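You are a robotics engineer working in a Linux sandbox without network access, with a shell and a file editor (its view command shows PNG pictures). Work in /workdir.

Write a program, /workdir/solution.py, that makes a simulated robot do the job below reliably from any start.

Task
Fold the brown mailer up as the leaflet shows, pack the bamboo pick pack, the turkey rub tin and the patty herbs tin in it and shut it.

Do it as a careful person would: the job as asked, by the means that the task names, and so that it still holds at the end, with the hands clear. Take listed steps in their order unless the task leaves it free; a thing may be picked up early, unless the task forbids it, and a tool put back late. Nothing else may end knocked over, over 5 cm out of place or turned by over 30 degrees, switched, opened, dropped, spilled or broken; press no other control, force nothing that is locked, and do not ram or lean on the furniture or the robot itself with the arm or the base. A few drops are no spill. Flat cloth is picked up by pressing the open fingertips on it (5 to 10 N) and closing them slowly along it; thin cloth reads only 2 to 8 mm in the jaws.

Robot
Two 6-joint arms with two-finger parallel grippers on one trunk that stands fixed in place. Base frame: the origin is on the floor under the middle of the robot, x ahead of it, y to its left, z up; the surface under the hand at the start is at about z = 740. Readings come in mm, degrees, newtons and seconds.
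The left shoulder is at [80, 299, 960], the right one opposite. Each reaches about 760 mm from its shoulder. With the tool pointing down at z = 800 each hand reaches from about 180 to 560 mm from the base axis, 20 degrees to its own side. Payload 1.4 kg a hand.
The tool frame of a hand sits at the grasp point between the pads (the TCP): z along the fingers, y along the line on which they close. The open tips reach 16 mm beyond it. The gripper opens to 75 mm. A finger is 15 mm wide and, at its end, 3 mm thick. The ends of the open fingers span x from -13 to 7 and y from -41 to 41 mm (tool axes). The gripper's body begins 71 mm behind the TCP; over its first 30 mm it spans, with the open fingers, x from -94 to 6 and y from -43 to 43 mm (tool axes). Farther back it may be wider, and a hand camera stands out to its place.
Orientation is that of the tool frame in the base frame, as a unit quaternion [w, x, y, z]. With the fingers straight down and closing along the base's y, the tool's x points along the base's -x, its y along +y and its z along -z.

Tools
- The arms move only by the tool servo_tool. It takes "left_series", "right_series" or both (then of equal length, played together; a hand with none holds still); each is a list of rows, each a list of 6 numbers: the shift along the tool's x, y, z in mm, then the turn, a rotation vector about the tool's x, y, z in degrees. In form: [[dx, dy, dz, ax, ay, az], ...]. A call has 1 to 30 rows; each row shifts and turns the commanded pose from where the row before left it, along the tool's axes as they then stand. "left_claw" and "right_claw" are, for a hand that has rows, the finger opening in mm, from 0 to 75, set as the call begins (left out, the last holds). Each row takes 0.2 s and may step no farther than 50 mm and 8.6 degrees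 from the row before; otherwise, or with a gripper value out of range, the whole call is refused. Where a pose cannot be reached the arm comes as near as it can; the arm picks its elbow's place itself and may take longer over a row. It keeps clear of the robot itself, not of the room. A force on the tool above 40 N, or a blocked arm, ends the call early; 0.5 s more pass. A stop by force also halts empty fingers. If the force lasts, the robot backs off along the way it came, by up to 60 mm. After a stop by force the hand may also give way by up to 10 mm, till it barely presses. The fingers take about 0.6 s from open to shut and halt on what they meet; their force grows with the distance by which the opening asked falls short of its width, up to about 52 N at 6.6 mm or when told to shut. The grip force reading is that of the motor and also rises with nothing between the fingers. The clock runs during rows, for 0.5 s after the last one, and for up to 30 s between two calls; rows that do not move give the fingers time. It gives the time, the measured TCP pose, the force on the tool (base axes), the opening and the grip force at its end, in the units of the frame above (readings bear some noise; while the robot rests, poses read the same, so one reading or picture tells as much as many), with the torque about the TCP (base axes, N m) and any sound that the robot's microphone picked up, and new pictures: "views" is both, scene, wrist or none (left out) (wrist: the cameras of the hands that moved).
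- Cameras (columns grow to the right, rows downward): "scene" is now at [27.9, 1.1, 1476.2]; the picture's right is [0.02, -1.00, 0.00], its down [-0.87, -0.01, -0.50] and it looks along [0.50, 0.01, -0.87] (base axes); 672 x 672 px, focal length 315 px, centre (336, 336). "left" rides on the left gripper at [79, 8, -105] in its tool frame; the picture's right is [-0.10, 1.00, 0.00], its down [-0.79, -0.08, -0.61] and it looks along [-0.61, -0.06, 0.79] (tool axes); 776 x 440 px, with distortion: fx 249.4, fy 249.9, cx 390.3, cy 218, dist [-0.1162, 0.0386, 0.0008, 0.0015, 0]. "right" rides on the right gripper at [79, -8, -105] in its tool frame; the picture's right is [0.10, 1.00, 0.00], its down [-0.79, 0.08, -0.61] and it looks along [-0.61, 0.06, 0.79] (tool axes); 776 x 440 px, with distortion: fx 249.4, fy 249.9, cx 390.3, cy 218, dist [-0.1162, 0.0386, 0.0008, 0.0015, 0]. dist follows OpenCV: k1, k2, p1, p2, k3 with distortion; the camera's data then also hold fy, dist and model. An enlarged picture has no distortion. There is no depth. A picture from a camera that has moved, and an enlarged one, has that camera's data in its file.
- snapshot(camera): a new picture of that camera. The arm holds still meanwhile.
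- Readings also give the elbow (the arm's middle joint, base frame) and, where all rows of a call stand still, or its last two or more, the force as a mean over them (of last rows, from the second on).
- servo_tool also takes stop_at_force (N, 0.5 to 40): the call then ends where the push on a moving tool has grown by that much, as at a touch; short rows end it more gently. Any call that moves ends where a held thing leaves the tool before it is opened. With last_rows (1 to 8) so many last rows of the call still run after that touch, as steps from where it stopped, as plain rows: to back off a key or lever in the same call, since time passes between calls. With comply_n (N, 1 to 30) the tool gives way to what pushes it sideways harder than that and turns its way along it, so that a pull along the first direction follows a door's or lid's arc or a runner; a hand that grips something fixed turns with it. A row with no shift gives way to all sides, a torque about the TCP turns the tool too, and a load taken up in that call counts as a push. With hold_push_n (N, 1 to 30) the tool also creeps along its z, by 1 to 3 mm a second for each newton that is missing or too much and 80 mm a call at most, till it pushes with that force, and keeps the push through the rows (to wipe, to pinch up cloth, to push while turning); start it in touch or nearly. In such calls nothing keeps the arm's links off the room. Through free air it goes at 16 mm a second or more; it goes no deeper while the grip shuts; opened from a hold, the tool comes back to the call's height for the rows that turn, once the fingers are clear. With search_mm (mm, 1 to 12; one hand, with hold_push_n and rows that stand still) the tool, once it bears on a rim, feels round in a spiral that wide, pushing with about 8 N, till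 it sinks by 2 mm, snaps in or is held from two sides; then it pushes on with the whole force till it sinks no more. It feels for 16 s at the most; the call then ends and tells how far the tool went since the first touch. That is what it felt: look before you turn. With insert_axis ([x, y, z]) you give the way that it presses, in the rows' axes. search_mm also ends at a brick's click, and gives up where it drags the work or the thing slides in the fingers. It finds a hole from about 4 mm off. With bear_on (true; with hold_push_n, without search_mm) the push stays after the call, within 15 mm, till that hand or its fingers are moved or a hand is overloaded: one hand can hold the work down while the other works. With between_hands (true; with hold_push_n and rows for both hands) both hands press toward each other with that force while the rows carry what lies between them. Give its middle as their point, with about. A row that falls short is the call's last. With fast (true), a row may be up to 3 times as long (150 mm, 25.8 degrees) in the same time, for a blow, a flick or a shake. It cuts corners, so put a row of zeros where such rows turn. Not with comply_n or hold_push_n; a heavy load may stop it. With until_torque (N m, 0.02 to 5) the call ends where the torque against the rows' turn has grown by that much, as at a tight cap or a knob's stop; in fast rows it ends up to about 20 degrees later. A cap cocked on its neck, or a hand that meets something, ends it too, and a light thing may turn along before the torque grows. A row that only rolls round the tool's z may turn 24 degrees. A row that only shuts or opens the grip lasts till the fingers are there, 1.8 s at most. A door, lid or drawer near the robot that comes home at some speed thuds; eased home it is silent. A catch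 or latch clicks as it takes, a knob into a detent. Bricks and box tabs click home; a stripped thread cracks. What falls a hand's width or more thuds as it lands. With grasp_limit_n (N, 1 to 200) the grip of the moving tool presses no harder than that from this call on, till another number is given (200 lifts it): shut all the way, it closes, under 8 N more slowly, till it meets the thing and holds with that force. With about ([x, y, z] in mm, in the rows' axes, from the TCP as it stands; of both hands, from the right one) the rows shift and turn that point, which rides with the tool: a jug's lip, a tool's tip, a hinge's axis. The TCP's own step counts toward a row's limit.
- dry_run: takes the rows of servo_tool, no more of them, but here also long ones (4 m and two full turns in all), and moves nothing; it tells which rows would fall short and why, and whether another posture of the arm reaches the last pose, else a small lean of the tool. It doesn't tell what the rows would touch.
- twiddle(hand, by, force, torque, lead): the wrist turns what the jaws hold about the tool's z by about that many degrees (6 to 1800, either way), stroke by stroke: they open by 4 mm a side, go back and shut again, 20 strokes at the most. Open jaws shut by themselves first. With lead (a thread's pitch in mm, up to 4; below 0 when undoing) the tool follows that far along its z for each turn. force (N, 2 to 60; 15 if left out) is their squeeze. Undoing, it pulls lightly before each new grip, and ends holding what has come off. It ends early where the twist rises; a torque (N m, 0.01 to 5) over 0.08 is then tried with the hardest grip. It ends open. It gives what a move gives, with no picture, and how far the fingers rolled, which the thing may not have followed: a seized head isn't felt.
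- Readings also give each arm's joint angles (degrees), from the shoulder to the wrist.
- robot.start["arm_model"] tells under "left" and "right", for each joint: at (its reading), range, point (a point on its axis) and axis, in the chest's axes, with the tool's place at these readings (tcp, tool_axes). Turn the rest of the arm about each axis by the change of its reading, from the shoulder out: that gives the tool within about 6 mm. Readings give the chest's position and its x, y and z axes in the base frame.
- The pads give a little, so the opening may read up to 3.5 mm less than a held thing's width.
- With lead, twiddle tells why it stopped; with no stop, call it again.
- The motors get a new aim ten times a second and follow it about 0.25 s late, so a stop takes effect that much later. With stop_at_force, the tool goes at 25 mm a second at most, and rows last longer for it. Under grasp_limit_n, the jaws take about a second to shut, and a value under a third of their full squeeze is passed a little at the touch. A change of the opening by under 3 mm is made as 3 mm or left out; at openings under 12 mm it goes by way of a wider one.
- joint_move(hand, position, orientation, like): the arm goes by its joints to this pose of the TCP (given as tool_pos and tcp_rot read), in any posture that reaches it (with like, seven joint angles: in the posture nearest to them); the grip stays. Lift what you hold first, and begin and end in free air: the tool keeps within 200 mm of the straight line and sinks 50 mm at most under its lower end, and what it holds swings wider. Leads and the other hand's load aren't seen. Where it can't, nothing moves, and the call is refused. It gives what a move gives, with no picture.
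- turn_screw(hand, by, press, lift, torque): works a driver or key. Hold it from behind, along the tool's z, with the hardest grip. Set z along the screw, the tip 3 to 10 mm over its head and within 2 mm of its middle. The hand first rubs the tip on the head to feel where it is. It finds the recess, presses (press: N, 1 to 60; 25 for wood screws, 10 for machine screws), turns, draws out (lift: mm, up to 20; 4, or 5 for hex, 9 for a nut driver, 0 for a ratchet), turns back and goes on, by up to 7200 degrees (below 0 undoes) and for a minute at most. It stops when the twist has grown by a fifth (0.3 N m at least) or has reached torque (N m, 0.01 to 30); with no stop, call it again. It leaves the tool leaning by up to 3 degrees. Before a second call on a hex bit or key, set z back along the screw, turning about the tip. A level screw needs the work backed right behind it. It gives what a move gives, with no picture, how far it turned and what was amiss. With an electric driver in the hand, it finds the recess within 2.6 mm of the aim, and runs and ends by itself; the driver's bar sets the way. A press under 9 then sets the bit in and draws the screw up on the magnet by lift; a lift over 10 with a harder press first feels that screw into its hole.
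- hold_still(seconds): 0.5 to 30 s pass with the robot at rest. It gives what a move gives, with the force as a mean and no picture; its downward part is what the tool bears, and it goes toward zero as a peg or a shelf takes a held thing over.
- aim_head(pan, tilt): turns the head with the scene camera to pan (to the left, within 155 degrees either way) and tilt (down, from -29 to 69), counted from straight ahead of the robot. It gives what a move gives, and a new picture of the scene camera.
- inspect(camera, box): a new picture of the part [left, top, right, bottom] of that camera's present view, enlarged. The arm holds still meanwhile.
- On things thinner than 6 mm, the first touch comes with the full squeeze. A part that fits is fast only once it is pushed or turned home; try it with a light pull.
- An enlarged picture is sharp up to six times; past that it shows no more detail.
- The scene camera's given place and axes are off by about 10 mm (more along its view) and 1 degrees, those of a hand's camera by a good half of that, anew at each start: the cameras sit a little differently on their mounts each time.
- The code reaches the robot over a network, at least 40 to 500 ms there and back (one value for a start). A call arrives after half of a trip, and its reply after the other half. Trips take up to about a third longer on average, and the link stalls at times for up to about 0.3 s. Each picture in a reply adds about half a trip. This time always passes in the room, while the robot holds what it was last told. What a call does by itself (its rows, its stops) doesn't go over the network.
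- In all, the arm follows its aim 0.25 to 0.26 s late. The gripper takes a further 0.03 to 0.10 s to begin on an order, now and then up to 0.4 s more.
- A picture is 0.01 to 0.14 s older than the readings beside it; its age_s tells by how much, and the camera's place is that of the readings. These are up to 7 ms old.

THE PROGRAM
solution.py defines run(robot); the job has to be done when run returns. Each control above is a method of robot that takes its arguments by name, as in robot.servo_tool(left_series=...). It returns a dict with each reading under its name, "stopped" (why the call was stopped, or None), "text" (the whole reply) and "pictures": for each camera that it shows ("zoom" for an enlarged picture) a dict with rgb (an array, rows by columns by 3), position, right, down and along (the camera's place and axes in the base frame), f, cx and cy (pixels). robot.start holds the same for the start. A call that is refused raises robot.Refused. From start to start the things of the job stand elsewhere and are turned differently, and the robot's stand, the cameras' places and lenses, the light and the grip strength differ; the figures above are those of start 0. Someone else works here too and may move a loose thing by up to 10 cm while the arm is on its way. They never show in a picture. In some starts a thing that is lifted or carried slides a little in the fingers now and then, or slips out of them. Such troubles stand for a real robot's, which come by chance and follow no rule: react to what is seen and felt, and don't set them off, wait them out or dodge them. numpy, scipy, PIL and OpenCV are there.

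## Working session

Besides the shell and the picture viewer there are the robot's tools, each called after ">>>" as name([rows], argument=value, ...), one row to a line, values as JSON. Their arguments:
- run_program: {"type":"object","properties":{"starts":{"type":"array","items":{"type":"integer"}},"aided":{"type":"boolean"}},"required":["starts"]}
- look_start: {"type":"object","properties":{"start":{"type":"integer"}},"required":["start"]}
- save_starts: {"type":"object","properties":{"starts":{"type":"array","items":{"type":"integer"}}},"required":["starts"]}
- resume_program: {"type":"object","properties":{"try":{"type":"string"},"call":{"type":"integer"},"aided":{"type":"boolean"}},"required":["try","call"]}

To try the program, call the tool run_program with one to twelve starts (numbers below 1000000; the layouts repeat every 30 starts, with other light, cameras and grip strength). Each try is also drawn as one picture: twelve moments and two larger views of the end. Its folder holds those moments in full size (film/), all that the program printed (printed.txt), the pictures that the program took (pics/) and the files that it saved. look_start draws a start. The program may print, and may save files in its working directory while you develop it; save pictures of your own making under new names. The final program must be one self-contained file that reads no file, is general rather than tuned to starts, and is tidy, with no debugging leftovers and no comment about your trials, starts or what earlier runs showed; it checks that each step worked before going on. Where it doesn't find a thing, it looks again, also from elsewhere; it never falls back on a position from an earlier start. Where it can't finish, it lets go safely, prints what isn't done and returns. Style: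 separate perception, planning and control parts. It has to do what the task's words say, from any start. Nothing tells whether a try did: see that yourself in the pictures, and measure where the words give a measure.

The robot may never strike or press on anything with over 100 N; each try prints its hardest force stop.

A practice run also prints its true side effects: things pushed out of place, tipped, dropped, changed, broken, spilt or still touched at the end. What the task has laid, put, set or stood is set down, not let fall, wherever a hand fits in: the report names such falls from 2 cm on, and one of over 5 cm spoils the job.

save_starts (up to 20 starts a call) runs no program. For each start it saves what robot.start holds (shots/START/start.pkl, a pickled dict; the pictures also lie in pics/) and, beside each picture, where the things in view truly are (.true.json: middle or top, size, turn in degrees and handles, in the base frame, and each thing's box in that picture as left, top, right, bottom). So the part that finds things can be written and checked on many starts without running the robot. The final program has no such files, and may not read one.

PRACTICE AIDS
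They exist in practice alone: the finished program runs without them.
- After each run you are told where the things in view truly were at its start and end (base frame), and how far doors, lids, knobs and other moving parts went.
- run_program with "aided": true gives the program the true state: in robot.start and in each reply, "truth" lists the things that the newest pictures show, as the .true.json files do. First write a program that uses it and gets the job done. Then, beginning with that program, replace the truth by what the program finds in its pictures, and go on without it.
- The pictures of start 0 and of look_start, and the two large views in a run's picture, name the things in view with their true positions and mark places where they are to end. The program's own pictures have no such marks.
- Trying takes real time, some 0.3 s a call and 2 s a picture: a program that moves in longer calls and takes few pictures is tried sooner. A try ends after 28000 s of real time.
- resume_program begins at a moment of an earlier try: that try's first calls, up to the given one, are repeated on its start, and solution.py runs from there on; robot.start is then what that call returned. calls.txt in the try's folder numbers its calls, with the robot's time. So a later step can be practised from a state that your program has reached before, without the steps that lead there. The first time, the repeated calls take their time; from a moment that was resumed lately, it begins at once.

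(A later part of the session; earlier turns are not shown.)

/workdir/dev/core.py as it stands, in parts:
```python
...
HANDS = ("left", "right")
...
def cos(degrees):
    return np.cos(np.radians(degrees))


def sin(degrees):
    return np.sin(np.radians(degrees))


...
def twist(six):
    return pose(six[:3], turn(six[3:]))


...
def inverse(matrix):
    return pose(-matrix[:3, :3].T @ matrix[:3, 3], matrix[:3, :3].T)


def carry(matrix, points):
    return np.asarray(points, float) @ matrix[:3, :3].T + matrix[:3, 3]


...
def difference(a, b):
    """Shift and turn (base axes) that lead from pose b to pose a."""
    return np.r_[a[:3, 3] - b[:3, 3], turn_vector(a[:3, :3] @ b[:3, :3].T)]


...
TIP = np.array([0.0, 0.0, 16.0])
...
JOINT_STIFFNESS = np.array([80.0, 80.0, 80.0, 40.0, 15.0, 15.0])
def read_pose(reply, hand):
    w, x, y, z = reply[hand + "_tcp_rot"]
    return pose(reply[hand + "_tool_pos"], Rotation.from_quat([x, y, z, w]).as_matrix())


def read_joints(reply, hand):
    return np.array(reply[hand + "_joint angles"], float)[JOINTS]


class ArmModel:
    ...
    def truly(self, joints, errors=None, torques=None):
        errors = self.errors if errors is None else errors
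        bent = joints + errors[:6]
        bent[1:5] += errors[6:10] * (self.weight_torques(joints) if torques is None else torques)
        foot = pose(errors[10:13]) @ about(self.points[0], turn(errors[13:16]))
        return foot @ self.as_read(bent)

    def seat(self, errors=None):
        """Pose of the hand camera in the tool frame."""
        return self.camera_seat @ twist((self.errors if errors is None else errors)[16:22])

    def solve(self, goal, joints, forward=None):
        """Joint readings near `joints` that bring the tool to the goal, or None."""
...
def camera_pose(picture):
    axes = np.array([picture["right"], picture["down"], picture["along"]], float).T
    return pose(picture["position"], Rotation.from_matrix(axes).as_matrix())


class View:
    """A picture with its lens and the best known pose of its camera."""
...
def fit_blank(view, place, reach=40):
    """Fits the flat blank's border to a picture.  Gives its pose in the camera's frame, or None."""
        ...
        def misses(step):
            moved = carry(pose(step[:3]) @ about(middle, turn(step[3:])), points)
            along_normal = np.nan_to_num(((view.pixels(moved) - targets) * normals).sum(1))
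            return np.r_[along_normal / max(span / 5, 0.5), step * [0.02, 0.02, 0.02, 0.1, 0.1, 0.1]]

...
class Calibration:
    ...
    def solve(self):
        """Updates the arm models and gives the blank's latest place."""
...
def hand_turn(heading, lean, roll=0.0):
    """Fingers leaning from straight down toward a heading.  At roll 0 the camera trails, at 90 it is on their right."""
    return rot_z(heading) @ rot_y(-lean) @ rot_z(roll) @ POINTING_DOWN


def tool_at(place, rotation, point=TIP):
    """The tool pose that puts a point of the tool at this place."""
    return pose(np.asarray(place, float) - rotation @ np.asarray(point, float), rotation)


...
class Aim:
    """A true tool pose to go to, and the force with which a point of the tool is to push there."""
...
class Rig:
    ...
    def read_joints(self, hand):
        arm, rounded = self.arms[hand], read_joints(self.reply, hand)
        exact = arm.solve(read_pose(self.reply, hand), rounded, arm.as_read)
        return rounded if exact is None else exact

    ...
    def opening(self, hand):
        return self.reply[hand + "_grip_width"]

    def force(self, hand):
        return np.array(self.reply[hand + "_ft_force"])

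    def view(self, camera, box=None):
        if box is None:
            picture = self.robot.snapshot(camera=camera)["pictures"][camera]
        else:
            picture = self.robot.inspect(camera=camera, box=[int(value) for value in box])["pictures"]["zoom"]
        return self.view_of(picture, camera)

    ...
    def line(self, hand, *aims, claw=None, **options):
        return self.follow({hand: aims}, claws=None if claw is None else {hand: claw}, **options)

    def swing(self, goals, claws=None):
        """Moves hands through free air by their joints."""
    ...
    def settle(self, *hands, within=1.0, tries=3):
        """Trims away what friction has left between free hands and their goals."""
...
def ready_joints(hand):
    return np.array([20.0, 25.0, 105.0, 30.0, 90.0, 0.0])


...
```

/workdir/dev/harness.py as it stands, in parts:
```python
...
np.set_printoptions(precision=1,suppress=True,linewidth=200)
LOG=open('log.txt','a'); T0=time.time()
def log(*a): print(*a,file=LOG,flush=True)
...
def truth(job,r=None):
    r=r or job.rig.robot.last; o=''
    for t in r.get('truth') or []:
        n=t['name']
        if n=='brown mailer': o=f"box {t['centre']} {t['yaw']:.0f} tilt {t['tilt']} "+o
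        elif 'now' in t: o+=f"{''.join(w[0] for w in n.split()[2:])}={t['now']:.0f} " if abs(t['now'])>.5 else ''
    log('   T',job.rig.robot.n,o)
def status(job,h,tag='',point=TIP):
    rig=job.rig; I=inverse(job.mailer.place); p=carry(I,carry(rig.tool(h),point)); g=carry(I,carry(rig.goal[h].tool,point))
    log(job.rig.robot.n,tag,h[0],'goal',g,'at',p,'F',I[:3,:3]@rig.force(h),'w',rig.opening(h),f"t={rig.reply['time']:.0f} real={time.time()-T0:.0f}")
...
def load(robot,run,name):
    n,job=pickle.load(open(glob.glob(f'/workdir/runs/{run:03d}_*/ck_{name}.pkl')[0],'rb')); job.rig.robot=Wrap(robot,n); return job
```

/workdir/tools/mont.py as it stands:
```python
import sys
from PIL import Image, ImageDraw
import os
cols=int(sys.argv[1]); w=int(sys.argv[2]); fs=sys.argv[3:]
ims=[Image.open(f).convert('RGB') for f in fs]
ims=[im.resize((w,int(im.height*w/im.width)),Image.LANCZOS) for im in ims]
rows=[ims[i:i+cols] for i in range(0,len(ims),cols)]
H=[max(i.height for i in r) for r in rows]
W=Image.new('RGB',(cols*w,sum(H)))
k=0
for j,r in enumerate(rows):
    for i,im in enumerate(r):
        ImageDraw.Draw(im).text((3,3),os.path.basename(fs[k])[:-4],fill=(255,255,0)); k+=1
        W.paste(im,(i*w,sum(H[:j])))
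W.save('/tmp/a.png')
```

View /tmp/a.png

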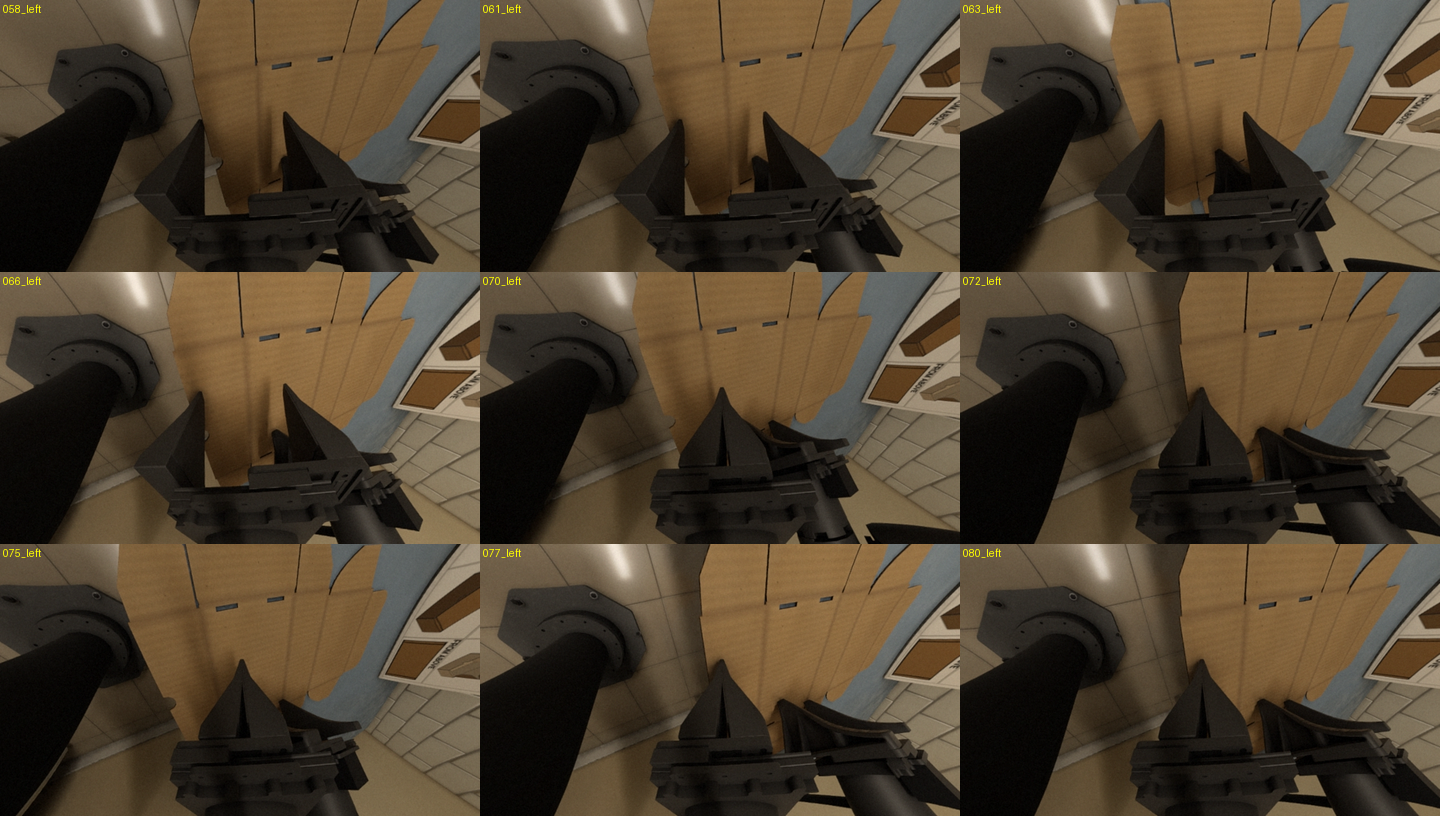

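```bash
cd /workdir; cat > /tmp/t2.py <<'E'
import sys; sys.path.insert(0,'/workdir/dev')
from core import *
import pickle,json,glob
from PIL import Image
np.set_printoptions(precision=1,suppress=True,linewidth=200)
n,job=pickle.load(open('runs/008_start14/ck_cal.pkl','rb')); arm=job.rig.arms['left']; M=job.mailer.place
print([s[0] for s in job.calibration.sightings]); print(job.calibration.misses[:66].reshape(-1,6))
for f in sorted(glob.glob('runs/008_start14/pics/*left.png'))[-9:]:
    p=json.load(open(f[:-4]+'.json')); p['rgb']=np.array(Image.open(f).convert('RGB'))
    q=arm.solve(camera_pose(p)@inverse(arm.camera_seat),ready_joints('left'),arm.as_read)
    v=View(p,arm.truly(q)@arm.seat(),'left',q); B=fit_blank(v,M,20)
    T0=inverse(M)@arm.truly(q)
    print(f[-12:],q,carry(T0,TIP),None if B is None else difference(inverse(arm.seat()@B),T0))
E
python3 /tmp/t2.py
```

```text
['left', 'left', 'left', 'left', 'left', 'left', 'right', 'right', 'right', 'right', 'right']
[[ 0.3 -0.7  0.8 -0.7 -0.1 -0.5]
 [ 0.5  1.5 -0.2  0.1 -0.3  0.3]
 [-0.4  0.2  0.1  0.8  0.   0.4]
 [-0.2  0.5 -0.3 -0.7  0.5  0. ]
 [ 1.3  0.1 -1.6 -0.2 -0.5 -0.2]
 [-2.3 -3.5  0.6  0.2  0.  -0.1]
 [-0.9 -0.8 -1.1  0.1 -0.3 -0. ]
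 [ 2.  -1.3 -0.1 -0.2  0.2 -0.1]
 [-0.1  0.6  0.5 -0.2 -0.6  0.4]
 [ 1.1 -0.2 -0.4  0.1 -0.  -0.4]
 [-3.1  2.   0.9  0.3  0.5  0. ]]
058_left.png [ 45.   23.9 130.4   7.1 107.1 -47.5] [-57.7 -82.3  25. ] [ 4.  -3.5  0.4 -0.2  0.1  0.1]
061_left.png [ 45.2  25.4 131.2   1.4 108.6 -47.5] [-51.3 -71.2  20.4] [ 2.3 -0.9  1.6  0.2  0.2  0.2]
063_left.png [ 42.7  21.6 126.2  10.7 107.5 -50.1] [-55.1 -56.2  51.8] [ 1.6 -1.5  0.2  0.1  0.  -0.2]
066_left.png [ 45.   25.4 131.3   1.5 108.8 -47.8] [-53.6 -70.9  20.3] [ 2.3 -0.8  1.8  0.2  0.2  0.3]
070_left.png [ 44.   21.2 127.8   8.6 108.3 -48.9] [-51.  -60.7  50.1] [ 2.3 -1.5  0.4  0.3  0.2 -0.1]
072_left.png [ 50.1  25.8 137.2  -3.4 110.8 -42.9] [ -52.2 -104.4    4.1] [ 3.  -3.1  2.2  0.2  0.4  0.3]
075_left.png [ 41.1  25.2 123.2   8.4 107.4 -51.6] [-51.2 -35.2  45.1] [ 1.6 -1.6  0.3  0.3  0.1 -0.2]
077_left.png [ 50.2  25.8 137.1  -3.2 110.6 -42.8] [ -51.3 -105.2    3.8] [ 1.3 -2.1  2.2  0.1  0.2  0.4]
080_left.png [ 50.1  25.9 137.1  -3.3 110.8 -42.8] [ -52.2 -104.6    3.9] [ 3.3 -3.1  2.5  0.2  0.4  0.3]
```

```bash
cd /workdir
cat > solution.py <<'E'
import sys; sys.path.insert(0,'/workdir/dev')
from harness import *
def run(robot):
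    job=load(robot,8,'cal'); rig=job.rig
    M=job.mailer.place; P=lambda *p:carry(M,p)
    R=hand_turn(100,30,0); c=np.array([6,0,16.])
    rig.swing({'right':tool_at(P(80,0,40),R)}); rig.line('right',tool_at(P(80,0,6),R,c)); rig.line('right',Aim(tool_at(P(80,0,3),R,c),[0,0,-14]))
    R=hand_turn(-25,50,-70); c=TIP
    rig.swing({'left':tool_at(P(-70,-140,60),R,c)},claws={'left':0}); rig.line('left',tool_at(P(-70,-140,-22),R,c)); rig.settle('left'); status(job,'left',point=c)
    def arc(a,r=52): return tool_at(P(-60,-56.4-r*cos(a)-6*sin(a),1.5+r*sin(a)-6*cos(a)),R,c)
    rig.line('left',arc(-15),speed=40)
    def see(): rig.view('left'); truth(job); status(job,'left',point=c)
    see()
    for a in (0,10,20,30): rig.line('left',arc(a),speed=40); see()
    rig.line('left',arc(-15),speed=40); see()
    for top in (60,90,120):
        rig.line('left',*[arc(a) for a in range(0,top+1,15)],speed=60); see()
        rig.line('left',*[arc(a) for a in range(top,-16,-15)],speed=60); see()
    rig.robot.hold_still(seconds=10); see()
E
```

```text
(no output)
```

>>> resume_program(try="008_start14", call=28, aided=true)

```text
start 14: the program crashed; ended at 63 s after 4 calls; force stops 0; side effects: kit is still touched; picture: runs/009_start14/film.png
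truly, at the start (base frame, mm): brown mailer middle [439.0, 76.0, 741.0], turned -91.0 degrees; bamboo pick pack middle [556.0, -266.0, 749.0], turned -41.0 degrees; brown mailer inside top [443.0, 76.0, 743.0], turned -91.0 degrees; turkey rub tin middle [604.0, 272.0, 750.0], turned 77.0 degrees; patty herbs tin middle [692.0, 356.0, 750.0], turned 65.0 degrees; brown mailer right front ear middle [350.0, -42.0, 741.0], turned to -0.0 degrees (shut 90.0, open 0.0); brown mailer left inner wall middle [444.0, 275.0, 741.0], turned to 0.0 degrees (shut 90.0, open 0.0); brown mailer left front ear middle [356.0, 198.0, 741.0], turned to -0.0 degrees (shut 90.0, open 0.0); brown mailer left wall top middle [443.0, 241.0, 741.0], turned to 0.0 degrees (shut 90.0, open 0.0); brown mailer right inner wall middle [434.0, -123.0, 741.0], turned to 0.0 degrees (shut 90.0, open 0.0); brown mailer right wall top middle [435.0, -89.0, 741.0], turned to 0.0 degrees (shut 90.0, open 0.0); brown mailer left outer wall middle [443.0, 206.0, 741.0], turned to -0.0 degrees (shut 90.0, open 0.0); brown mailer right outer wall middle [436.0, -54.0, 741.0], turned to -0.0 degrees (shut 90.0, open 0.0); brown mailer front wall middle [352.0, 78.0, 741.0], turned to -0.0 degrees (shut 90.0, open 0.0); brown mailer left back ear middle [529.0, 194.0, 741.0], turned to 0.0 degrees (shut 90.0, open 0.0); brown mailer right back ear middle [523.0, -46.0, 741.0], turned to 0.0 degrees (shut 90.0, open 0.0)
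truly, at the end (base frame, mm): brown mailer middle [439.0, 76.0, 741.0], turned -91.0 degrees; bamboo pick pack middle [556.0, -266.0, 749.0], turned -41.0 degrees; brown mailer inside top [443.0, 76.0, 743.0], turned -91.0 degrees; turkey rub tin middle [604.0, 272.0, 750.0], turned 77.0 degrees; patty herbs tin middle [692.0, 356.0, 750.0], turned 65.0 degrees; brown mailer right outer wall middle [436.0, -54.0, 741.0], turned to 0.0 degrees (shut 90.0, open 0.0); brown mailer right wall top middle [435.0, -89.0, 742.0], turned to -0.0 degrees (shut 90.0, open 0.0); brown mailer right back ear middle [523.0, -46.0, 742.0], turned to 0.0 degrees (shut 90.0, open 0.0); brown mailer right front ear middle [350.0, -42.0, 742.0], turned to 0.0 degrees (shut 90.0, open 0.0); brown mailer left front ear middle [356.0, 198.0, 742.0], turned to -0.0 degrees (shut 90.0, open 0.0); brown mailer right inner wall middle [435.0, -123.0, 742.0], turned to -0.0 degrees (shut 90.0, open 0.0); brown mailer front wall middle [352.0, 78.0, 742.0], turned to -0.0 degrees (shut 90.0, open 0.0); brown mailer back wall middle [528.0, 74.0, 741.0], turned to 0.0 degrees (shut 90.0, open 0.0); brown mailer left outer wall middle [443.0, 206.0, 742.0], turned to -0.0 degrees (shut 90.0, open 0.0); brown mailer right lid wing middle [611.0, -38.0, 741.0], turned to 0.0 degrees (shut 90.0, open 0.0); brown mailer left wall top middle [443.0, 241.0, 742.0], turned to -0.0 degrees (shut 90.0, open 0.0)
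truly, parts that move: brown mailer right front ear turns from 90 (shut) to 0 (open) degrees: -0 at the start, -0 to -0 on the way, 0 at the end; brown mailer left inner wall turns from 90 (shut) to 0 (open) degrees: 0 at the start, 0 to 0 on the way, 0 at the end; brown mailer left front ear turns from 90 (shut) to 0 (open) degrees: -0 at the start, -0 to -0 on the way, -0 at the end; brown mailer left wall top turns from 90 (shut) to 0 (open) degrees: 0 at the start, 0 to 0 on the way, -0 at the end; brown mailer right inner wall turns from 90 (shut) to 0 (open) degrees: 0 at the start, 0 to 0 on the way, -0 at the end; brown mailer right wall top turns from 90 (shut) to 0 (open) degrees: 0 at the start, 0 to 0 on the way, -0 at the end; brown mailer left outer wall turns from 90 (shut) to 0 (open) degrees: -0 at the start, -0 to -0 on the way, -0 at the end; brown mailer right outer wall turns from 90 (shut) to 0 (open) degrees: -0 at the start, -0 to -0 on the way, 0 at the end
Traceback (most recent call last):
  File "solution.py", line 9, in run
    rig.swing({'left':tool_at(P(-70,-140,60),R,c)},claws={'left':0}); rig.line('left',tool_at(P(-70,-140,-22),R,c)); rig.settle('left'); status(job,'left',point=c)
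                                                                      ~~~~~~~~^^^^^^^^^^^^^^^^^^^^^^^^^^^^^^^^^^^^^
  File "/workdir/dev/core.py", line 706, in line
    return self.follow({hand: aims}, claws=None if claw is None else {hand: claw}, **options)
           ~~~~~~~~~~~^^^^^^^^^^^^^^^^^^^^^^^^^^^^^^^^^^^^^^^^^^^^^^^^^^^^^^^^^^^^^^^^^^^^^^^
  File "/workdir/dev/core.py", line 697, in follow
    raise Trouble(f"the {hand} hand can't reach {np.round(tool[:3, 3])}")
core.Trouble: the left hand can't reach [277. 151. 728.]
```

```bash
cd /workdir; d=$(ls -d runs/* | tail -1); cat $d/log.txt; python3 tools/mont.py 4 380 $(ls $d/pics/*left.png | tail -12)
```

```text
ls: cannot access 'runs/009_start14/pics/*left.png': No such file or directory
Traceback (most recent call last):
AttributeError: '_idat' object has no attribute 'fileno'

During handling of the above exception, another exception occurred:

Traceback (most recent call last):
  File "/workdir/tools/mont.py", line 15, in <module>
    W.save('/tmp/a.png')
    ~~~~~~^^^^^^^^^^^^^^
ValueError: cannot write empty image
```

View /tmp/a.png

```bash
cd /workdir; cat > tools/mock.py <<'E'
"""Runs solution.py against a perfect kinematic robot without pictures: catches reach errors."""
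import sys,os,pickle,glob,runpy,traceback; sys.path.insert(0,'/workdir/dev'); os.chdir('/tmp'); open('log.txt','w')
import harness, core
from core import *
class Mock:
    Refused=Exception; start=None
    def bind(s,job): s.rig=job.rig; s.T=dict(job.rig.sent); s.q={h:job.rig.read_joints(h) for h in HANDS}; s.w={h:job.rig.opening(h) for h in HANDS}; s.t=0
    def reply(s):
        r=dict(stopped=None,text='',time=s.t,pictures={})
        for h in HANDS:
            x,y,z,w=Rotation.from_matrix(s.T[h][:3,:3]).as_quat(); q=s.q[h]
            r.update({h+'_tool_pos':s.T[h][:3,3],h+'_tcp_rot':[w,x,y,z],h+'_joint angles':[q[0],q[1],0,*q[2:]],h+'_grip_width':s.w[h],h+'_ft_force':[0,0,0],h+'_finger_force':0})
        return r
    def servo_tool(s,**k):
        for h in HANDS:
            for row in k.get(h+'_series',[]):
                assert np.linalg.norm(row[:3])<=50 and np.linalg.norm(row[3:])<=8.6,row
                s.T[h]=s.T[h]@twist(np.array(row)); a=s.rig.arms[h]; q=a.solve(s.T[h],s.q[h],a.as_read); s.q[h]=s.q[h] if q is None else q
            s.w[h]=k.get(h+'_claw',s.w[h])
        s.t+=.7+.2*max(len(k.get(h+'_series',[])) for h in HANDS)
        return s.reply()
    def hold_still(s,**k): return s.reply()
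    def snapshot(s,camera,box=None):
        p=dict(rgb=np.zeros((8,8,3),np.uint8),position=[0,0,1500],right=[0,-1,0],down=[-1,0,0],along=[0,0,-1],f=300,cx=4,cy=4); r=s.reply(); r['pictures']={camera:p,'zoom':p}; return r
    inspect=snapshot
m=Mock(); load0=harness.load
def load(robot,*a):
    job=load0(robot,*a); m.bind(job); return job
harness.load=load; harness.MOCK=True
try: runpy.run_path('/workdir/solution.py')['run'](m); print('mock ok',round(m.t),'s')
except Exception as e: print('MOCK FAIL',[f'{os.path.basename(f.filename)}:{f.lineno}' for f in traceback.extract_tb(e.__traceback__)[4:]],repr(e))
E
sed -i 's/^LOG=open/MOCK=False\nLOG=open/' dev/harness.py
sed -i 's/hand_turn(-25,50,-70)/hand_turn(-60,45,-30)/' solution.py; python3 tools/mock.py
```

```text
mock ok 40 s
```

>>> resume_program(try="008_start14", call=28, aided=true)

```text
start 14: the program ran to its end; ended at 111 s after 35 calls; force stops 1, the hardest at 41 N; side effects: kit front is still touched; kit back is still touched; picture: runs/010_start14/film.png
truly, at the start (base frame, mm): brown mailer middle [439.0, 76.0, 741.0], turned -91.0 degrees; bamboo pick pack middle [556.0, -266.0, 749.0], turned -41.0 degrees; brown mailer inside top [443.0, 76.0, 743.0], turned -91.0 degrees; turkey rub tin middle [604.0, 272.0, 750.0], turned 77.0 degrees; patty herbs tin middle [692.0, 356.0, 750.0], turned 65.0 degrees; brown mailer right front ear middle [350.0, -42.0, 741.0], turned to -0.0 degrees (shut 90.0, open 0.0); brown mailer left inner wall middle [444.0, 275.0, 741.0], turned to 0.0 degrees (shut 90.0, open 0.0); brown mailer left front ear middle [356.0, 198.0, 741.0], turned to -0.0 degrees (shut 90.0, open 0.0); brown mailer left wall top middle [443.0, 241.0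, 741.0], turned to 0.0 degrees (shut 90.0, open 0.0); brown mailer right inner wall middle [434.0, -123.0, 741.0], turned to 0.0 degrees (shut 90.0, open 0.0); brown mailer right wall top middle [435.0, -89.0, 741.0], turned to 0.0 degrees (shut 90.0, open 0.0); brown mailer left outer wall middle [443.0, 206.0, 741.0], turned to -0.0 degrees (shut 90.0, open 0.0); brown mailer right outer wall middle [436.0, -54.0, 741.0], turned to -0.0 degrees (shut 90.0, open 0.0); brown mailer front wall middle [352.0, 78.0, 741.0], turned to -0.0 degrees (shut 90.0, open 0.0); brown mailer left back ear middle [529.0, 194.0, 741.0], turned to 0.0 degrees (shut 90.0, open 0.0); brown mailer right back ear middle [523.0, -46.0, 741.0], turned to 0.0 degrees (shut 90.0, open 0.0)
truly, at the end (base frame, mm): brown mailer middle [417.0, 76.0, 745.0], turned -89.0 degrees; bamboo pick pack middle [556.0, -266.0, 749.0], turned -41.0 degrees; brown mailer inside top [421.0, 77.0, 746.0], turned -89.0 degrees; turkey rub tin middle [604.0, 272.0, 750.0], turned 77.0 degrees; patty herbs tin middle [692.0, 356.0, 750.0], turned 65.0 degrees; brown mailer left front ear middle [339.0, 195.0, 719.0], turned to 1.3 degrees (shut 90.0, open 0.0); brown mailer right outer wall middle [419.0, -53.0, 747.0], turned to 0.2 degrees (shut 90.0, open 0.0); brown mailer front wall middle [340.0, 75.0, 720.0], turned to -46.7 degrees (shut 90.0, open 0.0); brown mailer right back ear middle [505.0, -42.0, 749.0], turned to 0.7 degrees (shut 90.0, open 0.0); brown mailer right wall top middle [419.0, -88.0, 748.0], turned to -0.0 degrees (shut 90.0, open 0.0); brown mailer left outer wall middle [415.0, 206.0, 743.0], turned to 0.9 degrees (shut 90.0, open 0.0); brown mailer back wall middle [505.0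, 78.0, 747.0], turned to -1.2 degrees (shut 90.0, open 0.0); brown mailer right front ear middle [342.0, -45.0, 722.0], turned to 0.8 degrees (shut 90.0, open 0.0); brown mailer right inner wall middle [420.0, -123.0, 748.0], turned to -0.0 degrees (shut 90.0, open 0.0); brown mailer left wall top middle [415.0, 241.0, 743.0], turned to 0.1 degrees (shut 90.0, open 0.0); brown mailer left inner wall middle [414.0, 276.0, 743.0], turned to 0.0 degrees (shut 90.0, open 0.0)
truly, parts that move: brown mailer right front ear turns from 90 (shut) to 0 (open) degrees: -0 at the start, -0 to 0.8 on the way, 0.8 at the end; brown mailer left inner wall turns from 90 (shut) to 0 (open) degrees: 0 at the start, 0 to 0 on the way, 0 at the end; brown mailer left front ear turns from 90 (shut) to 0 (open) degrees: -0 at the start, -0 to 1.3 on the way, 1.3 at the end; brown mailer left wall top turns from 90 (shut) to 0 (open) degrees: 0 at the start, 0 to 0.1 on the way, 0.1 at the end; brown mailer right inner wall turns from 90 (shut) to 0 (open) degrees: 0 at the start, 0 to 0 on the way, -0 at the end; brown mailer right wall top turns from 90 (shut) to 0 (open) degrees: 0 at the start, 0 to 0 on the way, -0 at the end; brown mailer left outer wall turns from 90 (shut) to 0 (open) degrees: -0 at the start, -0.2 to 0.9 on the way, 0.9 at the end; brown mailer right outer wall turns from 90 (shut) to 0 (open) degrees: -0 at the start, -0 to 0.5 on the way, 0.2 at the end
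```

```bash
cd /workdir; d=$(ls -d runs/* | tail -1); cat $d/log.txt; python3 tools/mont.py 4 380 $(ls $d/pics/*left.png | tail -12)
```

```text
36  l goal [ -70. -140.  -22.] at [ -70.8 -140.2  -22.8] F [ 0.2 -1.  -2.2] w 0.0 t=67 real=20
   T 38 box [440.0, 76.0, 742.0] -92 tilt 0 
38  l goal [ -60.  -105.1  -17.8] at [ -62.9 -116.5  -23.3] F [-0.7 -2.6 -1.9] w 0.0 t=69 real=24
   T 40 box [441.0, 77.0, 742.0] -92 tilt 0 fw=3 
40  l goal [ -60.  -108.4   -4.5] at [ -63.1 -116.7  -11.8] F [-0.4 -0.6 -1.1] w 0.0 t=70 real=27
   T 42 box [442.0, 77.0, 742.0] -93 tilt 0 fw=3 
42  l goal [ -60.  -108.7    4.6] at [ -63.  -117.1   -2.3] F [ 0.  -0.8 -1.2] w 0.0 t=71 real=30
   T 44 box [443.0, 78.0, 741.0] -93 tilt 0 fw=1 
44  l goal [ -60.  -107.3   13.6] at [ -62.  -117.2    7.9] F [ 0.1 -1.5 -2.8] w 0.0 t=73 real=34
   T 46 box [443.0, 78.0, 741.0] -93 tilt 0 fw=1 
46  l goal [ -60.  -104.4   22.3] at [ -58.8 -105.8   22.6] F [-0.1 -0.2  0.1] w 0.0 t=74 real=36
  !! 47 servo_tool stopped in row 6 (left hand): the force on the tool passed its limit at 41 N (the readings are from after the stop); the commanded pose is now the measured one []
   T 49 box [443.0, 78.0, 743.0] -93 tilt 0 fw=-4 lfe=1 rbe=1 rfe=1 rlw=1 
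49  l goal [-53.2 -97.6   7. ] at [-53.2 -97.6   7. ] F [-0.5 -0.9  2.7] w 0.0 t=77 real=42
   T 51 box [441.0, 79.0, 743.0] -93 tilt 1 lfe=1 fw=-5 rbe=1 rfe=1 rlw=1 
51  l goal [-60.  -87.6  43.5] at [-62.  -91.6  34.5] F [ 0.6  0.2 -0.8] w 0.0 t=80 real=46
   T 53 box [428.0, 79.0, 753.0] -91 tilt 2 lfe=1 fw=-48 rbe=1 rfe=1 rlw=1 
53  l goal [ -60.  -105.1  -17.8] at [ -59.6 -108.3  -17.4] F [-2.3 -5.3  6.7] w 0.0 t=84 real=50
   T 55 box [432.0, 79.0, 746.0] -91 tilt 1 lfe=1 rbe=1 fw=-22 rfe=1 
55  l goal [-60.  -62.4  53.5] at [-60.4 -65.3  46.5] F [ 0.1  0.3 -0.7] w 0.0 t=87 real=54
   T 57 box [423.0, 78.0, 749.0] -90 tilt 0 lfe=1 fw=-47 rbe=1 rfe=1 bw=-1 rlw=1 
57  l goal [ -60.  -105.1  -17.8] at [ -59.2 -110.   -19.8] F [-0.5 -3.2  5.2] w 0.0 t=91 real=58
   T 59 box [424.0, 78.0, 744.0] -90 tilt 0 rbe=1 lfe=1 fw=-23 rfe=1 
59  l goal [-60.  -35.6  49.5] at [-60.2 -37.6  42.5] F [ 0.1 -0.7  1. ] w 0.0 t=96 real=62
   T 61 box [417.0, 77.0, 745.0] -89 tilt 2 lfe=1 fw=-46 rbe=1 low=1 bw=-1 rfe=1 
61  l goal [ -60.  -105.1  -17.8] at [ -59.4 -110.3  -20.5] F [-2.2 -2.4  5.7] w 0.0 t=100 real=66
   T 63 box [417.0, 76.0, 745.0] -89 tilt 2 lfe=1 fw=-47 rbe=1 low=1 bw=-1 rfe=1 
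63  l goal [ -60.  -105.1  -17.8] at [ -59.4 -110.3  -20.5] F [-2.2 -2.4  5.7] w 0.0 t=100 real=79
```

View /tmp/a.png

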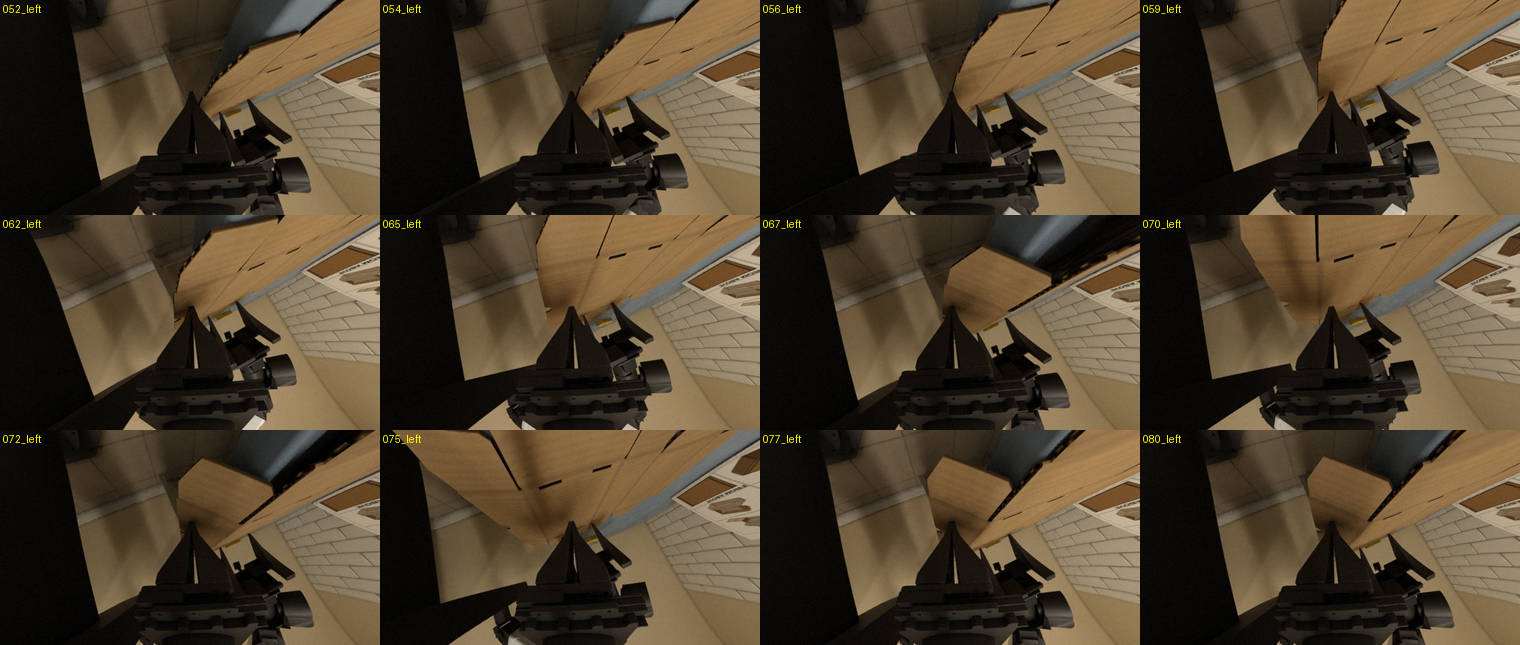

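```bash
cd /workdir; cat > solution.py <<'E'
import sys; sys.path.insert(0,'/workdir/dev')
from harness import *
def run(robot):
    job=load(robot,8,'cal'); rig=job.rig
    M=job.mailer.place; P=lambda *p:carry(M,p)
    R=hand_turn(90,25,0); c=np.array([6,0,16.])
    rig.swing({'right':tool_at(P(0,20,40),R)}); rig.line('right',tool_at(P(0,20,6),R,c)); rig.line('right',Aim(tool_at(P(0,20,3),R,c),[0,0,-18]))
    def see(): rig.view('left'); truth(job); status(job,'left',point=c)
    for (x,y,lean) in ((-230.2,0,40),(-148.3,85,40),(-141.8,186,15)):
        R=hand_turn(-92,lean,90); c=np.array([0,37.5,16]); 
        c=c if (R@c)[2]<(R@(c*[1,-1,1]))[2] else c*[1,-1,1]
        A=lambda dx,z,fx=0,fz=0:Aim(tool_at(P(x+dx,y,z),R,c),M[:3,:3]@[fx,0,fz],c)
        rig.swing({'left':A(-12,30).tool}); rig.line('left',A(-10,8)); rig.settle('left'); rig.line('left',A(-10,2,0,-2),speed=30); status(job,'left',point=c)
        rig.line('left',A(0,2,4,-1),speed=30); see()
        for z in (6,12,20,30): rig.line('left',A(z*z/130,z,4,1),speed=30); see()
        rig.line('left',A(-10,60)); 
E
python3 tools/mock.py
```

```text
MOCK FAIL [] Trouble("the left hand can't reach [616. 186. 795.]")
```

>>> resume_program(try="008_start14", call=28, aided=true)

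```text
start 14: the program crashed; ended at 85 s after 33 calls; force stops 0; side effects: kit is still touched; kit back is still touched; picture: runs/011_start14/film.png
truly, at the start (base frame, mm): brown mailer middle [439.0, 76.0, 741.0], turned -91.0 degrees; bamboo pick pack middle [556.0, -266.0, 749.0], turned -41.0 degrees; brown mailer inside top [443.0, 76.0, 743.0], turned -91.0 degrees; turkey rub tin middle [604.0, 272.0, 750.0], turned 77.0 degrees; patty herbs tin middle [692.0, 356.0, 750.0], turned 65.0 degrees; brown mailer right front ear middle [350.0, -42.0, 741.0], turned to -0.0 degrees (shut 90.0, open 0.0); brown mailer left inner wall middle [444.0, 275.0, 741.0], turned to 0.0 degrees (shut 90.0, open 0.0); brown mailer left front ear middle [356.0, 198.0, 741.0], turned to -0.0 degrees (shut 90.0, open 0.0); brown mailer left wall top middle [443.0, 241.0, 741.0], turned to 0.0 degrees (shut 90.0, open 0.0); brown mailer right inner wall middle [434.0, -123.0, 741.0], turned to 0.0 degrees (shut 90.0, open 0.0); brown mailer right wall top middle [435.0, -89.0, 741.0], turned to 0.0 degrees (shut 90.0, open 0.0); brown mailer left outer wall middle [443.0, 206.0, 741.0], turned to -0.0 degrees (shut 90.0, open 0.0); brown mailer right outer wall middle [436.0, -54.0, 741.0], turned to -0.0 degrees (shut 90.0, open 0.0); brown mailer front wall middle [352.0, 78.0, 741.0], turned to -0.0 degrees (shut 90.0, open 0.0); brown mailer left back ear middle [529.0, 194.0, 741.0], turned to 0.0 degrees (shut 90.0, open 0.0); brown mailer right back ear middle [523.0, -46.0, 741.0], turned to 0.0 degrees (shut 90.0, open 0.0)
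truly, at the end (base frame, mm): brown mailer middle [439.0, 76.0, 741.0], turned -91.0 degrees; brown mailer inside top [443.0, 76.0, 743.0], turned -91.0 degrees; turkey rub tin middle [604.0, 272.0, 750.0], turned 77.0 degrees; patty herbs tin middle [692.0, 356.0, 750.0], turned 65.0 degrees; brown mailer back wall middle [528.0, 74.0, 741.0], turned to -0.0 degrees (shut 90.0, open 0.0); brown mailer left back ear middle [529.0, 194.0, 741.0], turned to 0.0 degrees (shut 90.0, open 0.0); brown mailer front wall middle [352.0, 78.0, 742.0], turned to 0.0 degrees (shut 90.0, open 0.0); brown mailer left outer wall middle [443.0, 206.0, 742.0], turned to 0.0 degrees (shut 90.0, open 0.0); brown mailer left wall top middle [444.0, 241.0, 742.0], turned to -0.0 degrees (shut 90.0, open 0.0); brown mailer right outer wall middle [436.0, -54.0, 742.0], turned to 0.0 degrees (shut 90.0, open 0.0); brown mailer left lid wing middle [617.0, 182.0, 742.0], turned to 0.0 degrees (shut 90.0, open 0.0); brown mailer right back ear middle [523.0, -46.0, 742.0], turned to 0.0 degrees (shut 90.0, open 0.0); brown mailer left inner wall middle [444.0, 275.0, 742.0], turned to -0.0 degrees (shut 90.0, open 0.0); brown mailer lid middle [614.0, 72.0, 741.0], turned to 0.0 degrees (shut 90.0, open 0.0); brown mailer right front ear middle [350.0, -42.0, 742.0], turned to 0.0 degrees (shut 90.0, open 0.0); brown mailer right wall top middle [435.0, -89.0, 742.0], turned to -0.0 degrees (shut 90.0, open 0.0)
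truly, parts that move: brown mailer right front ear turns from 90 (shut) to 0 (open) degrees: -0 at the start, -0 to -0 on the way, 0 at the end; brown mailer left inner wall turns from 90 (shut) to 0 (open) degrees: 0 at the start, 0 to 0 on the way, -0 at the end; brown mailer left front ear turns from 90 (shut) to 0 (open) degrees: -0 at the start, -0 to -0 on the way, 0 at the end; brown mailer left wall top turns from 90 (shut) to 0 (open) degrees: 0 at the start, 0 to 0 on the way, -0 at the end; brown mailer right inner wall turns from 90 (shut) to 0 (open) degrees: 0 at the start, 0 to 0 on the way, 0 at the end; brown mailer right wall top turns from 90 (shut) to 0 (open) degrees: 0 at the start, 0 to 0 on the way, -0 at the end; brown mailer left outer wall turns from 90 (shut) to 0 (open) degrees: -0 at the start, -0 to -0 on the way, 0 at the end; brown mailer right outer wall turns from 90 (shut) to 0 (open) degrees: -0 at the start, -0 to -0 on the way, 0 at the end
Traceback (most recent call last):
  File "solution.py", line 13, in run
    rig.swing({'left':A(-12,30).tool}); rig.line('left',A(-10,8)); rig.settle('left'); rig.line('left',A(-10,2,0,-2),speed=30); status(job,'left',point=c)
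    ~~~~~~~~~^^^^^^^^^^^^^^^^^^^^^^^^^
  File "/workdir/dev/core.py", line 715, in swing
    raise Trouble(f"the {hand} hand can't reach {np.round(goal[:3, 3])}")
core.Trouble: the left hand can't reach [616. 186. 795.]
```

```bash
cd /workdir; d=$(ls -d runs/* | tail -1); cat $d/log.txt; python3 tools/mont.py 5 310 $(ls $d/pics/*left.png | tail -15)
```

```text
34  l goal [-240.2    0.     2. ] at [-241.2    0.2    3.9] F [ 0.8 -0.1  4.2] w 74.8 t=64 real=16
   T 36 box [439.0, 76.0, 741.0] -91 tilt 0 
36  l goal [-230.2   -0.     2. ] at [-228.4    1.1    4.4] F [-3.3 -2.6  1.8] w 75.1 t=65 real=20
   T 38 box [439.0, 76.0, 741.0] -91 tilt 0 
38  l goal [-229.9   -0.     6. ] at [-228.6    2.9    6.1] F [-3.7 -1.1 -0.8] w 75.1 t=67 real=24
   T 40 box [439.0, 76.0, 741.0] -91 tilt 0 
40  l goal [-229.1    0.    12. ] at [-217.3    1.    11.2] F [-0.   0.6 -0.4] w 75.1 t=68 real=27
   T 42 box [439.0, 76.0, 741.0] -91 tilt 0 
42  l goal [-227.1   -0.    20. ] at [-213.9   -0.6   21.3] F [-0.1  1.7 -0.5] w 75.1 t=69 real=30
   T 44 box [439.0, 76.0, 741.0] -91 tilt 0 
44  l goal [-223.3   -0.    30. ] at [-209.9   -1.4   31.4] F [ 0.4 -1.8  0.3] w 75.1 t=71 real=33
50  l goal [-158.3   85.     2. ] at [-157.8   85.6    4.1] F [-1.1 -0.1  2.3] w 74.8 t=77 real=45
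   T 52 box [439.0, 76.0, 741.0] -91 tilt 0 
52  l goal [-148.3   85.     2. ] at [-145.7   86.5    4.9] F [-5.7  4.3  2.1] w 75.1 t=79 real=50
   T 54 box [439.0, 76.0, 741.0] -91 tilt 0 
54  l goal [-148.   85.    6.] at [-144.8   85.9    8. ] F [-1.2 -0.3 -0.1] w 75.1 t=80 real=53
   T 56 box [439.0, 76.0, 741.0] -91 tilt 0 
56  l goal [-147.2   85.    12. ] at [-128.5   83.4   12.9] F [-0.9  4.9 -1. ] w 75.1 t=81 real=56
   T 58 box [439.0, 76.0, 741.0] -91 tilt 0 
58  l goal [-145.2   85.    20. ] at [-127.8   82.    19.8] F [-0.4 -0.9  0.6] w 75.1 t=82 real=58
   T 60 box [439.0, 76.0, 741.0] -91 tilt 0 
60  l goal [-141.4   85.    30. ] at [-123.9   83.8   31.1] F [-0.1  3.7 -0.6] w 75.1 t=84 real=61
```

View /tmp/a.png

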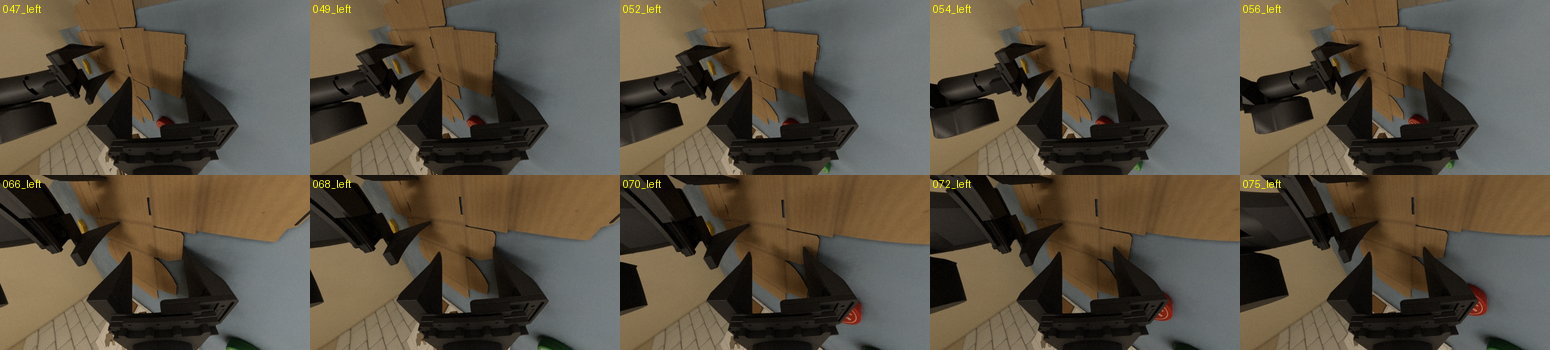

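```bash
cd /workdir
cat > solution.py <<'E'
import sys; sys.path.insert(0,'/workdir/dev')
from harness import *
def run(robot):
    job=load(robot,8,'cal'); rig=job.rig
    M=job.mailer.place; P=lambda *p:carry(M,p)
    R=hand_turn(90,30,0); c=np.array([6,0,16.])
    rig.swing({'right':tool_at(P(20,0,40),R)}); rig.line('right',tool_at(P(20,0,6),R,c)); rig.line('right',Aim(tool_at(P(20,0,3),R,c),[0,0,-20]))
    def see(): rig.view('left'); truth(job); status(job,'left',point=c)
    for (x,y,lean) in ((-230.2,0,5),(-230.2,0,14),(-230.2,0,24),(-148.3,85,7)):
        log('lean',lean)
        R=hand_turn(-92,lean,90); c=np.array([0,37.5,17]); 
        c=c if (R@c)[2]<(R@(c*[1,-1,1]))[2] else c*[1,-1,1]
        A=lambda dx,z,fx=0,fz=0:Aim(tool_at(P(x+dx,y,z),R,c),M[:3,:3]@[fx,0,fz],c)
        rig.swing({'left':A(-12,30).tool}); rig.line('left',A(-10,8)); rig.settle('left'); rig.line('left',A(-10,1,0,-2),speed=30); status(job,'left',point=c)
        rig.line('left',A(0,1,6,-1),speed=30); status(job,'left',point=c)
        for z in (8,16,30): rig.line('left',A(z*z/130,z,6,1),speed=20); see()
        rig.line('left',A(-20,30)); 
E
python3 tools/mock.py
```

```text
mock ok 50 s
```

>>> resume_program(try="008_start14", call=28, aided=true)

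```text
start 14: the program ran to its end; ended at 109 s after 52 calls; force stops 0; side effects: kit is still touched; picture: runs/012_start14/film.png
truly, at the start (base frame, mm): brown mailer middle [439.0, 76.0, 741.0], turned -91.0 degrees; bamboo pick pack middle [556.0, -266.0, 749.0], turned -41.0 degrees; brown mailer inside top [443.0, 76.0, 743.0], turned -91.0 degrees; turkey rub tin middle [604.0, 272.0, 750.0], turned 77.0 degrees; patty herbs tin middle [692.0, 356.0, 750.0], turned 65.0 degrees; brown mailer right front ear middle [350.0, -42.0, 741.0], turned to -0.0 degrees (shut 90.0, open 0.0); brown mailer left inner wall middle [444.0, 275.0, 741.0], turned to 0.0 degrees (shut 90.0, open 0.0); brown mailer left front ear middle [356.0, 198.0, 741.0], turned to -0.0 degrees (shut 90.0, open 0.0); brown mailer left wall top middle [443.0, 241.0, 741.0], turned to 0.0 degrees (shut 90.0, open 0.0); brown mailer right inner wall middle [434.0, -123.0, 741.0], turned to 0.0 degrees (shut 90.0, open 0.0); brown mailer right wall top middle [435.0, -89.0, 741.0], turned to 0.0 degrees (shut 90.0, open 0.0); brown mailer left outer wall middle [443.0, 206.0, 741.0], turned to -0.0 degrees (shut 90.0, open 0.0); brown mailer right outer wall middle [436.0, -54.0, 741.0], turned to -0.0 degrees (shut 90.0, open 0.0); brown mailer front wall middle [352.0, 78.0, 741.0], turned to -0.0 degrees (shut 90.0, open 0.0); brown mailer left back ear middle [529.0, 194.0, 741.0], turned to 0.0 degrees (shut 90.0, open 0.0); brown mailer right back ear middle [523.0, -46.0, 741.0], turned to 0.0 degrees (shut 90.0, open 0.0)
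truly, at the end (base frame, mm): brown mailer middle [440.0, 76.0, 741.0], turned -91.0 degrees; bamboo pick pack middle [556.0, -266.0, 749.0], turned -41.0 degrees; brown mailer inside top [444.0, 76.0, 743.0], turned -91.0 degrees; turkey rub tin middle [604.0, 272.0, 750.0], turned 77.0 degrees; patty herbs tin middle [692.0, 356.0, 750.0], turned 65.0 degrees; brown mailer left back ear middle [529.0, 194.0, 746.0], turned to 10.1 degrees (shut 90.0, open 0.0); brown mailer back wall middle [528.0, 74.0, 741.0], turned to 0.0 degrees (shut 90.0, open 0.0); brown mailer left outer wall middle [443.0, 206.0, 742.0], turned to 0.0 degrees (shut 90.0, open 0.0); brown mailer front wall middle [352.0, 78.0, 741.0], turned to -0.0 degrees (shut 90.0, open 0.0); brown mailer left wall top middle [444.0, 241.0, 742.0], turned to -0.0 degrees (shut 90.0, open 0.0); brown mailer left lid wing middle [617.0, 182.0, 741.0], turned to -0.0 degrees (shut 90.0, open 0.0); brown mailer right outer wall middle [436.0, -54.0, 741.0], turned to 0.0 degrees (shut 90.0, open 0.0); brown mailer left inner wall middle [445.0, 275.0, 742.0], turned to 0.2 degrees (shut 90.0, open 0.0); brown mailer right back ear middle [523.0, -46.0, 741.0], turned to 0.0 degrees (shut 90.0, open 0.0); brown mailer right front ear middle [350.0, -42.0, 741.0], turned to 0.0 degrees (shut 90.0, open 0.0); brown mailer right wall top middle [435.0, -89.0, 742.0], turned to -0.0 degrees (shut 90.0, open 0.0)
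truly, parts that move: brown mailer right front ear turns from 90 (shut) to 0 (open) degrees: -0 at the start, -0 to -0 on the way, 0 at the end; brown mailer left inner wall turns from 90 (shut) to 0 (open) degrees: 0 at the start, 0 to 7.9 on the way, 0.2 at the end; brown mailer left front ear turns from 90 (shut) to 0 (open) degrees: -0 at the start, -0 to -0 on the way, 0 at the end; brown mailer left wall top turns from 90 (shut) to 0 (open) degrees: 0 at the start, 0 to 8.2 on the way, -0 at the end; brown mailer right inner wall turns from 90 (shut) to 0 (open) degrees: 0 at the start, 0 to 0 on the way, -0 at the end; brown mailer right wall top turns from 90 (shut) to 0 (open) degrees: 0 at the start, 0 to 0 on the way, -0 at the end; brown mailer left outer wall turns from 90 (shut) to 0 (open) degrees: -0 at the start, -0 to 5.2 on the way, 0 at the end; brown mailer right outer wall turns from 90 (shut) to 0 (open) degrees: -0 at the start, -0 to -0 on the way, 0 at the end
```

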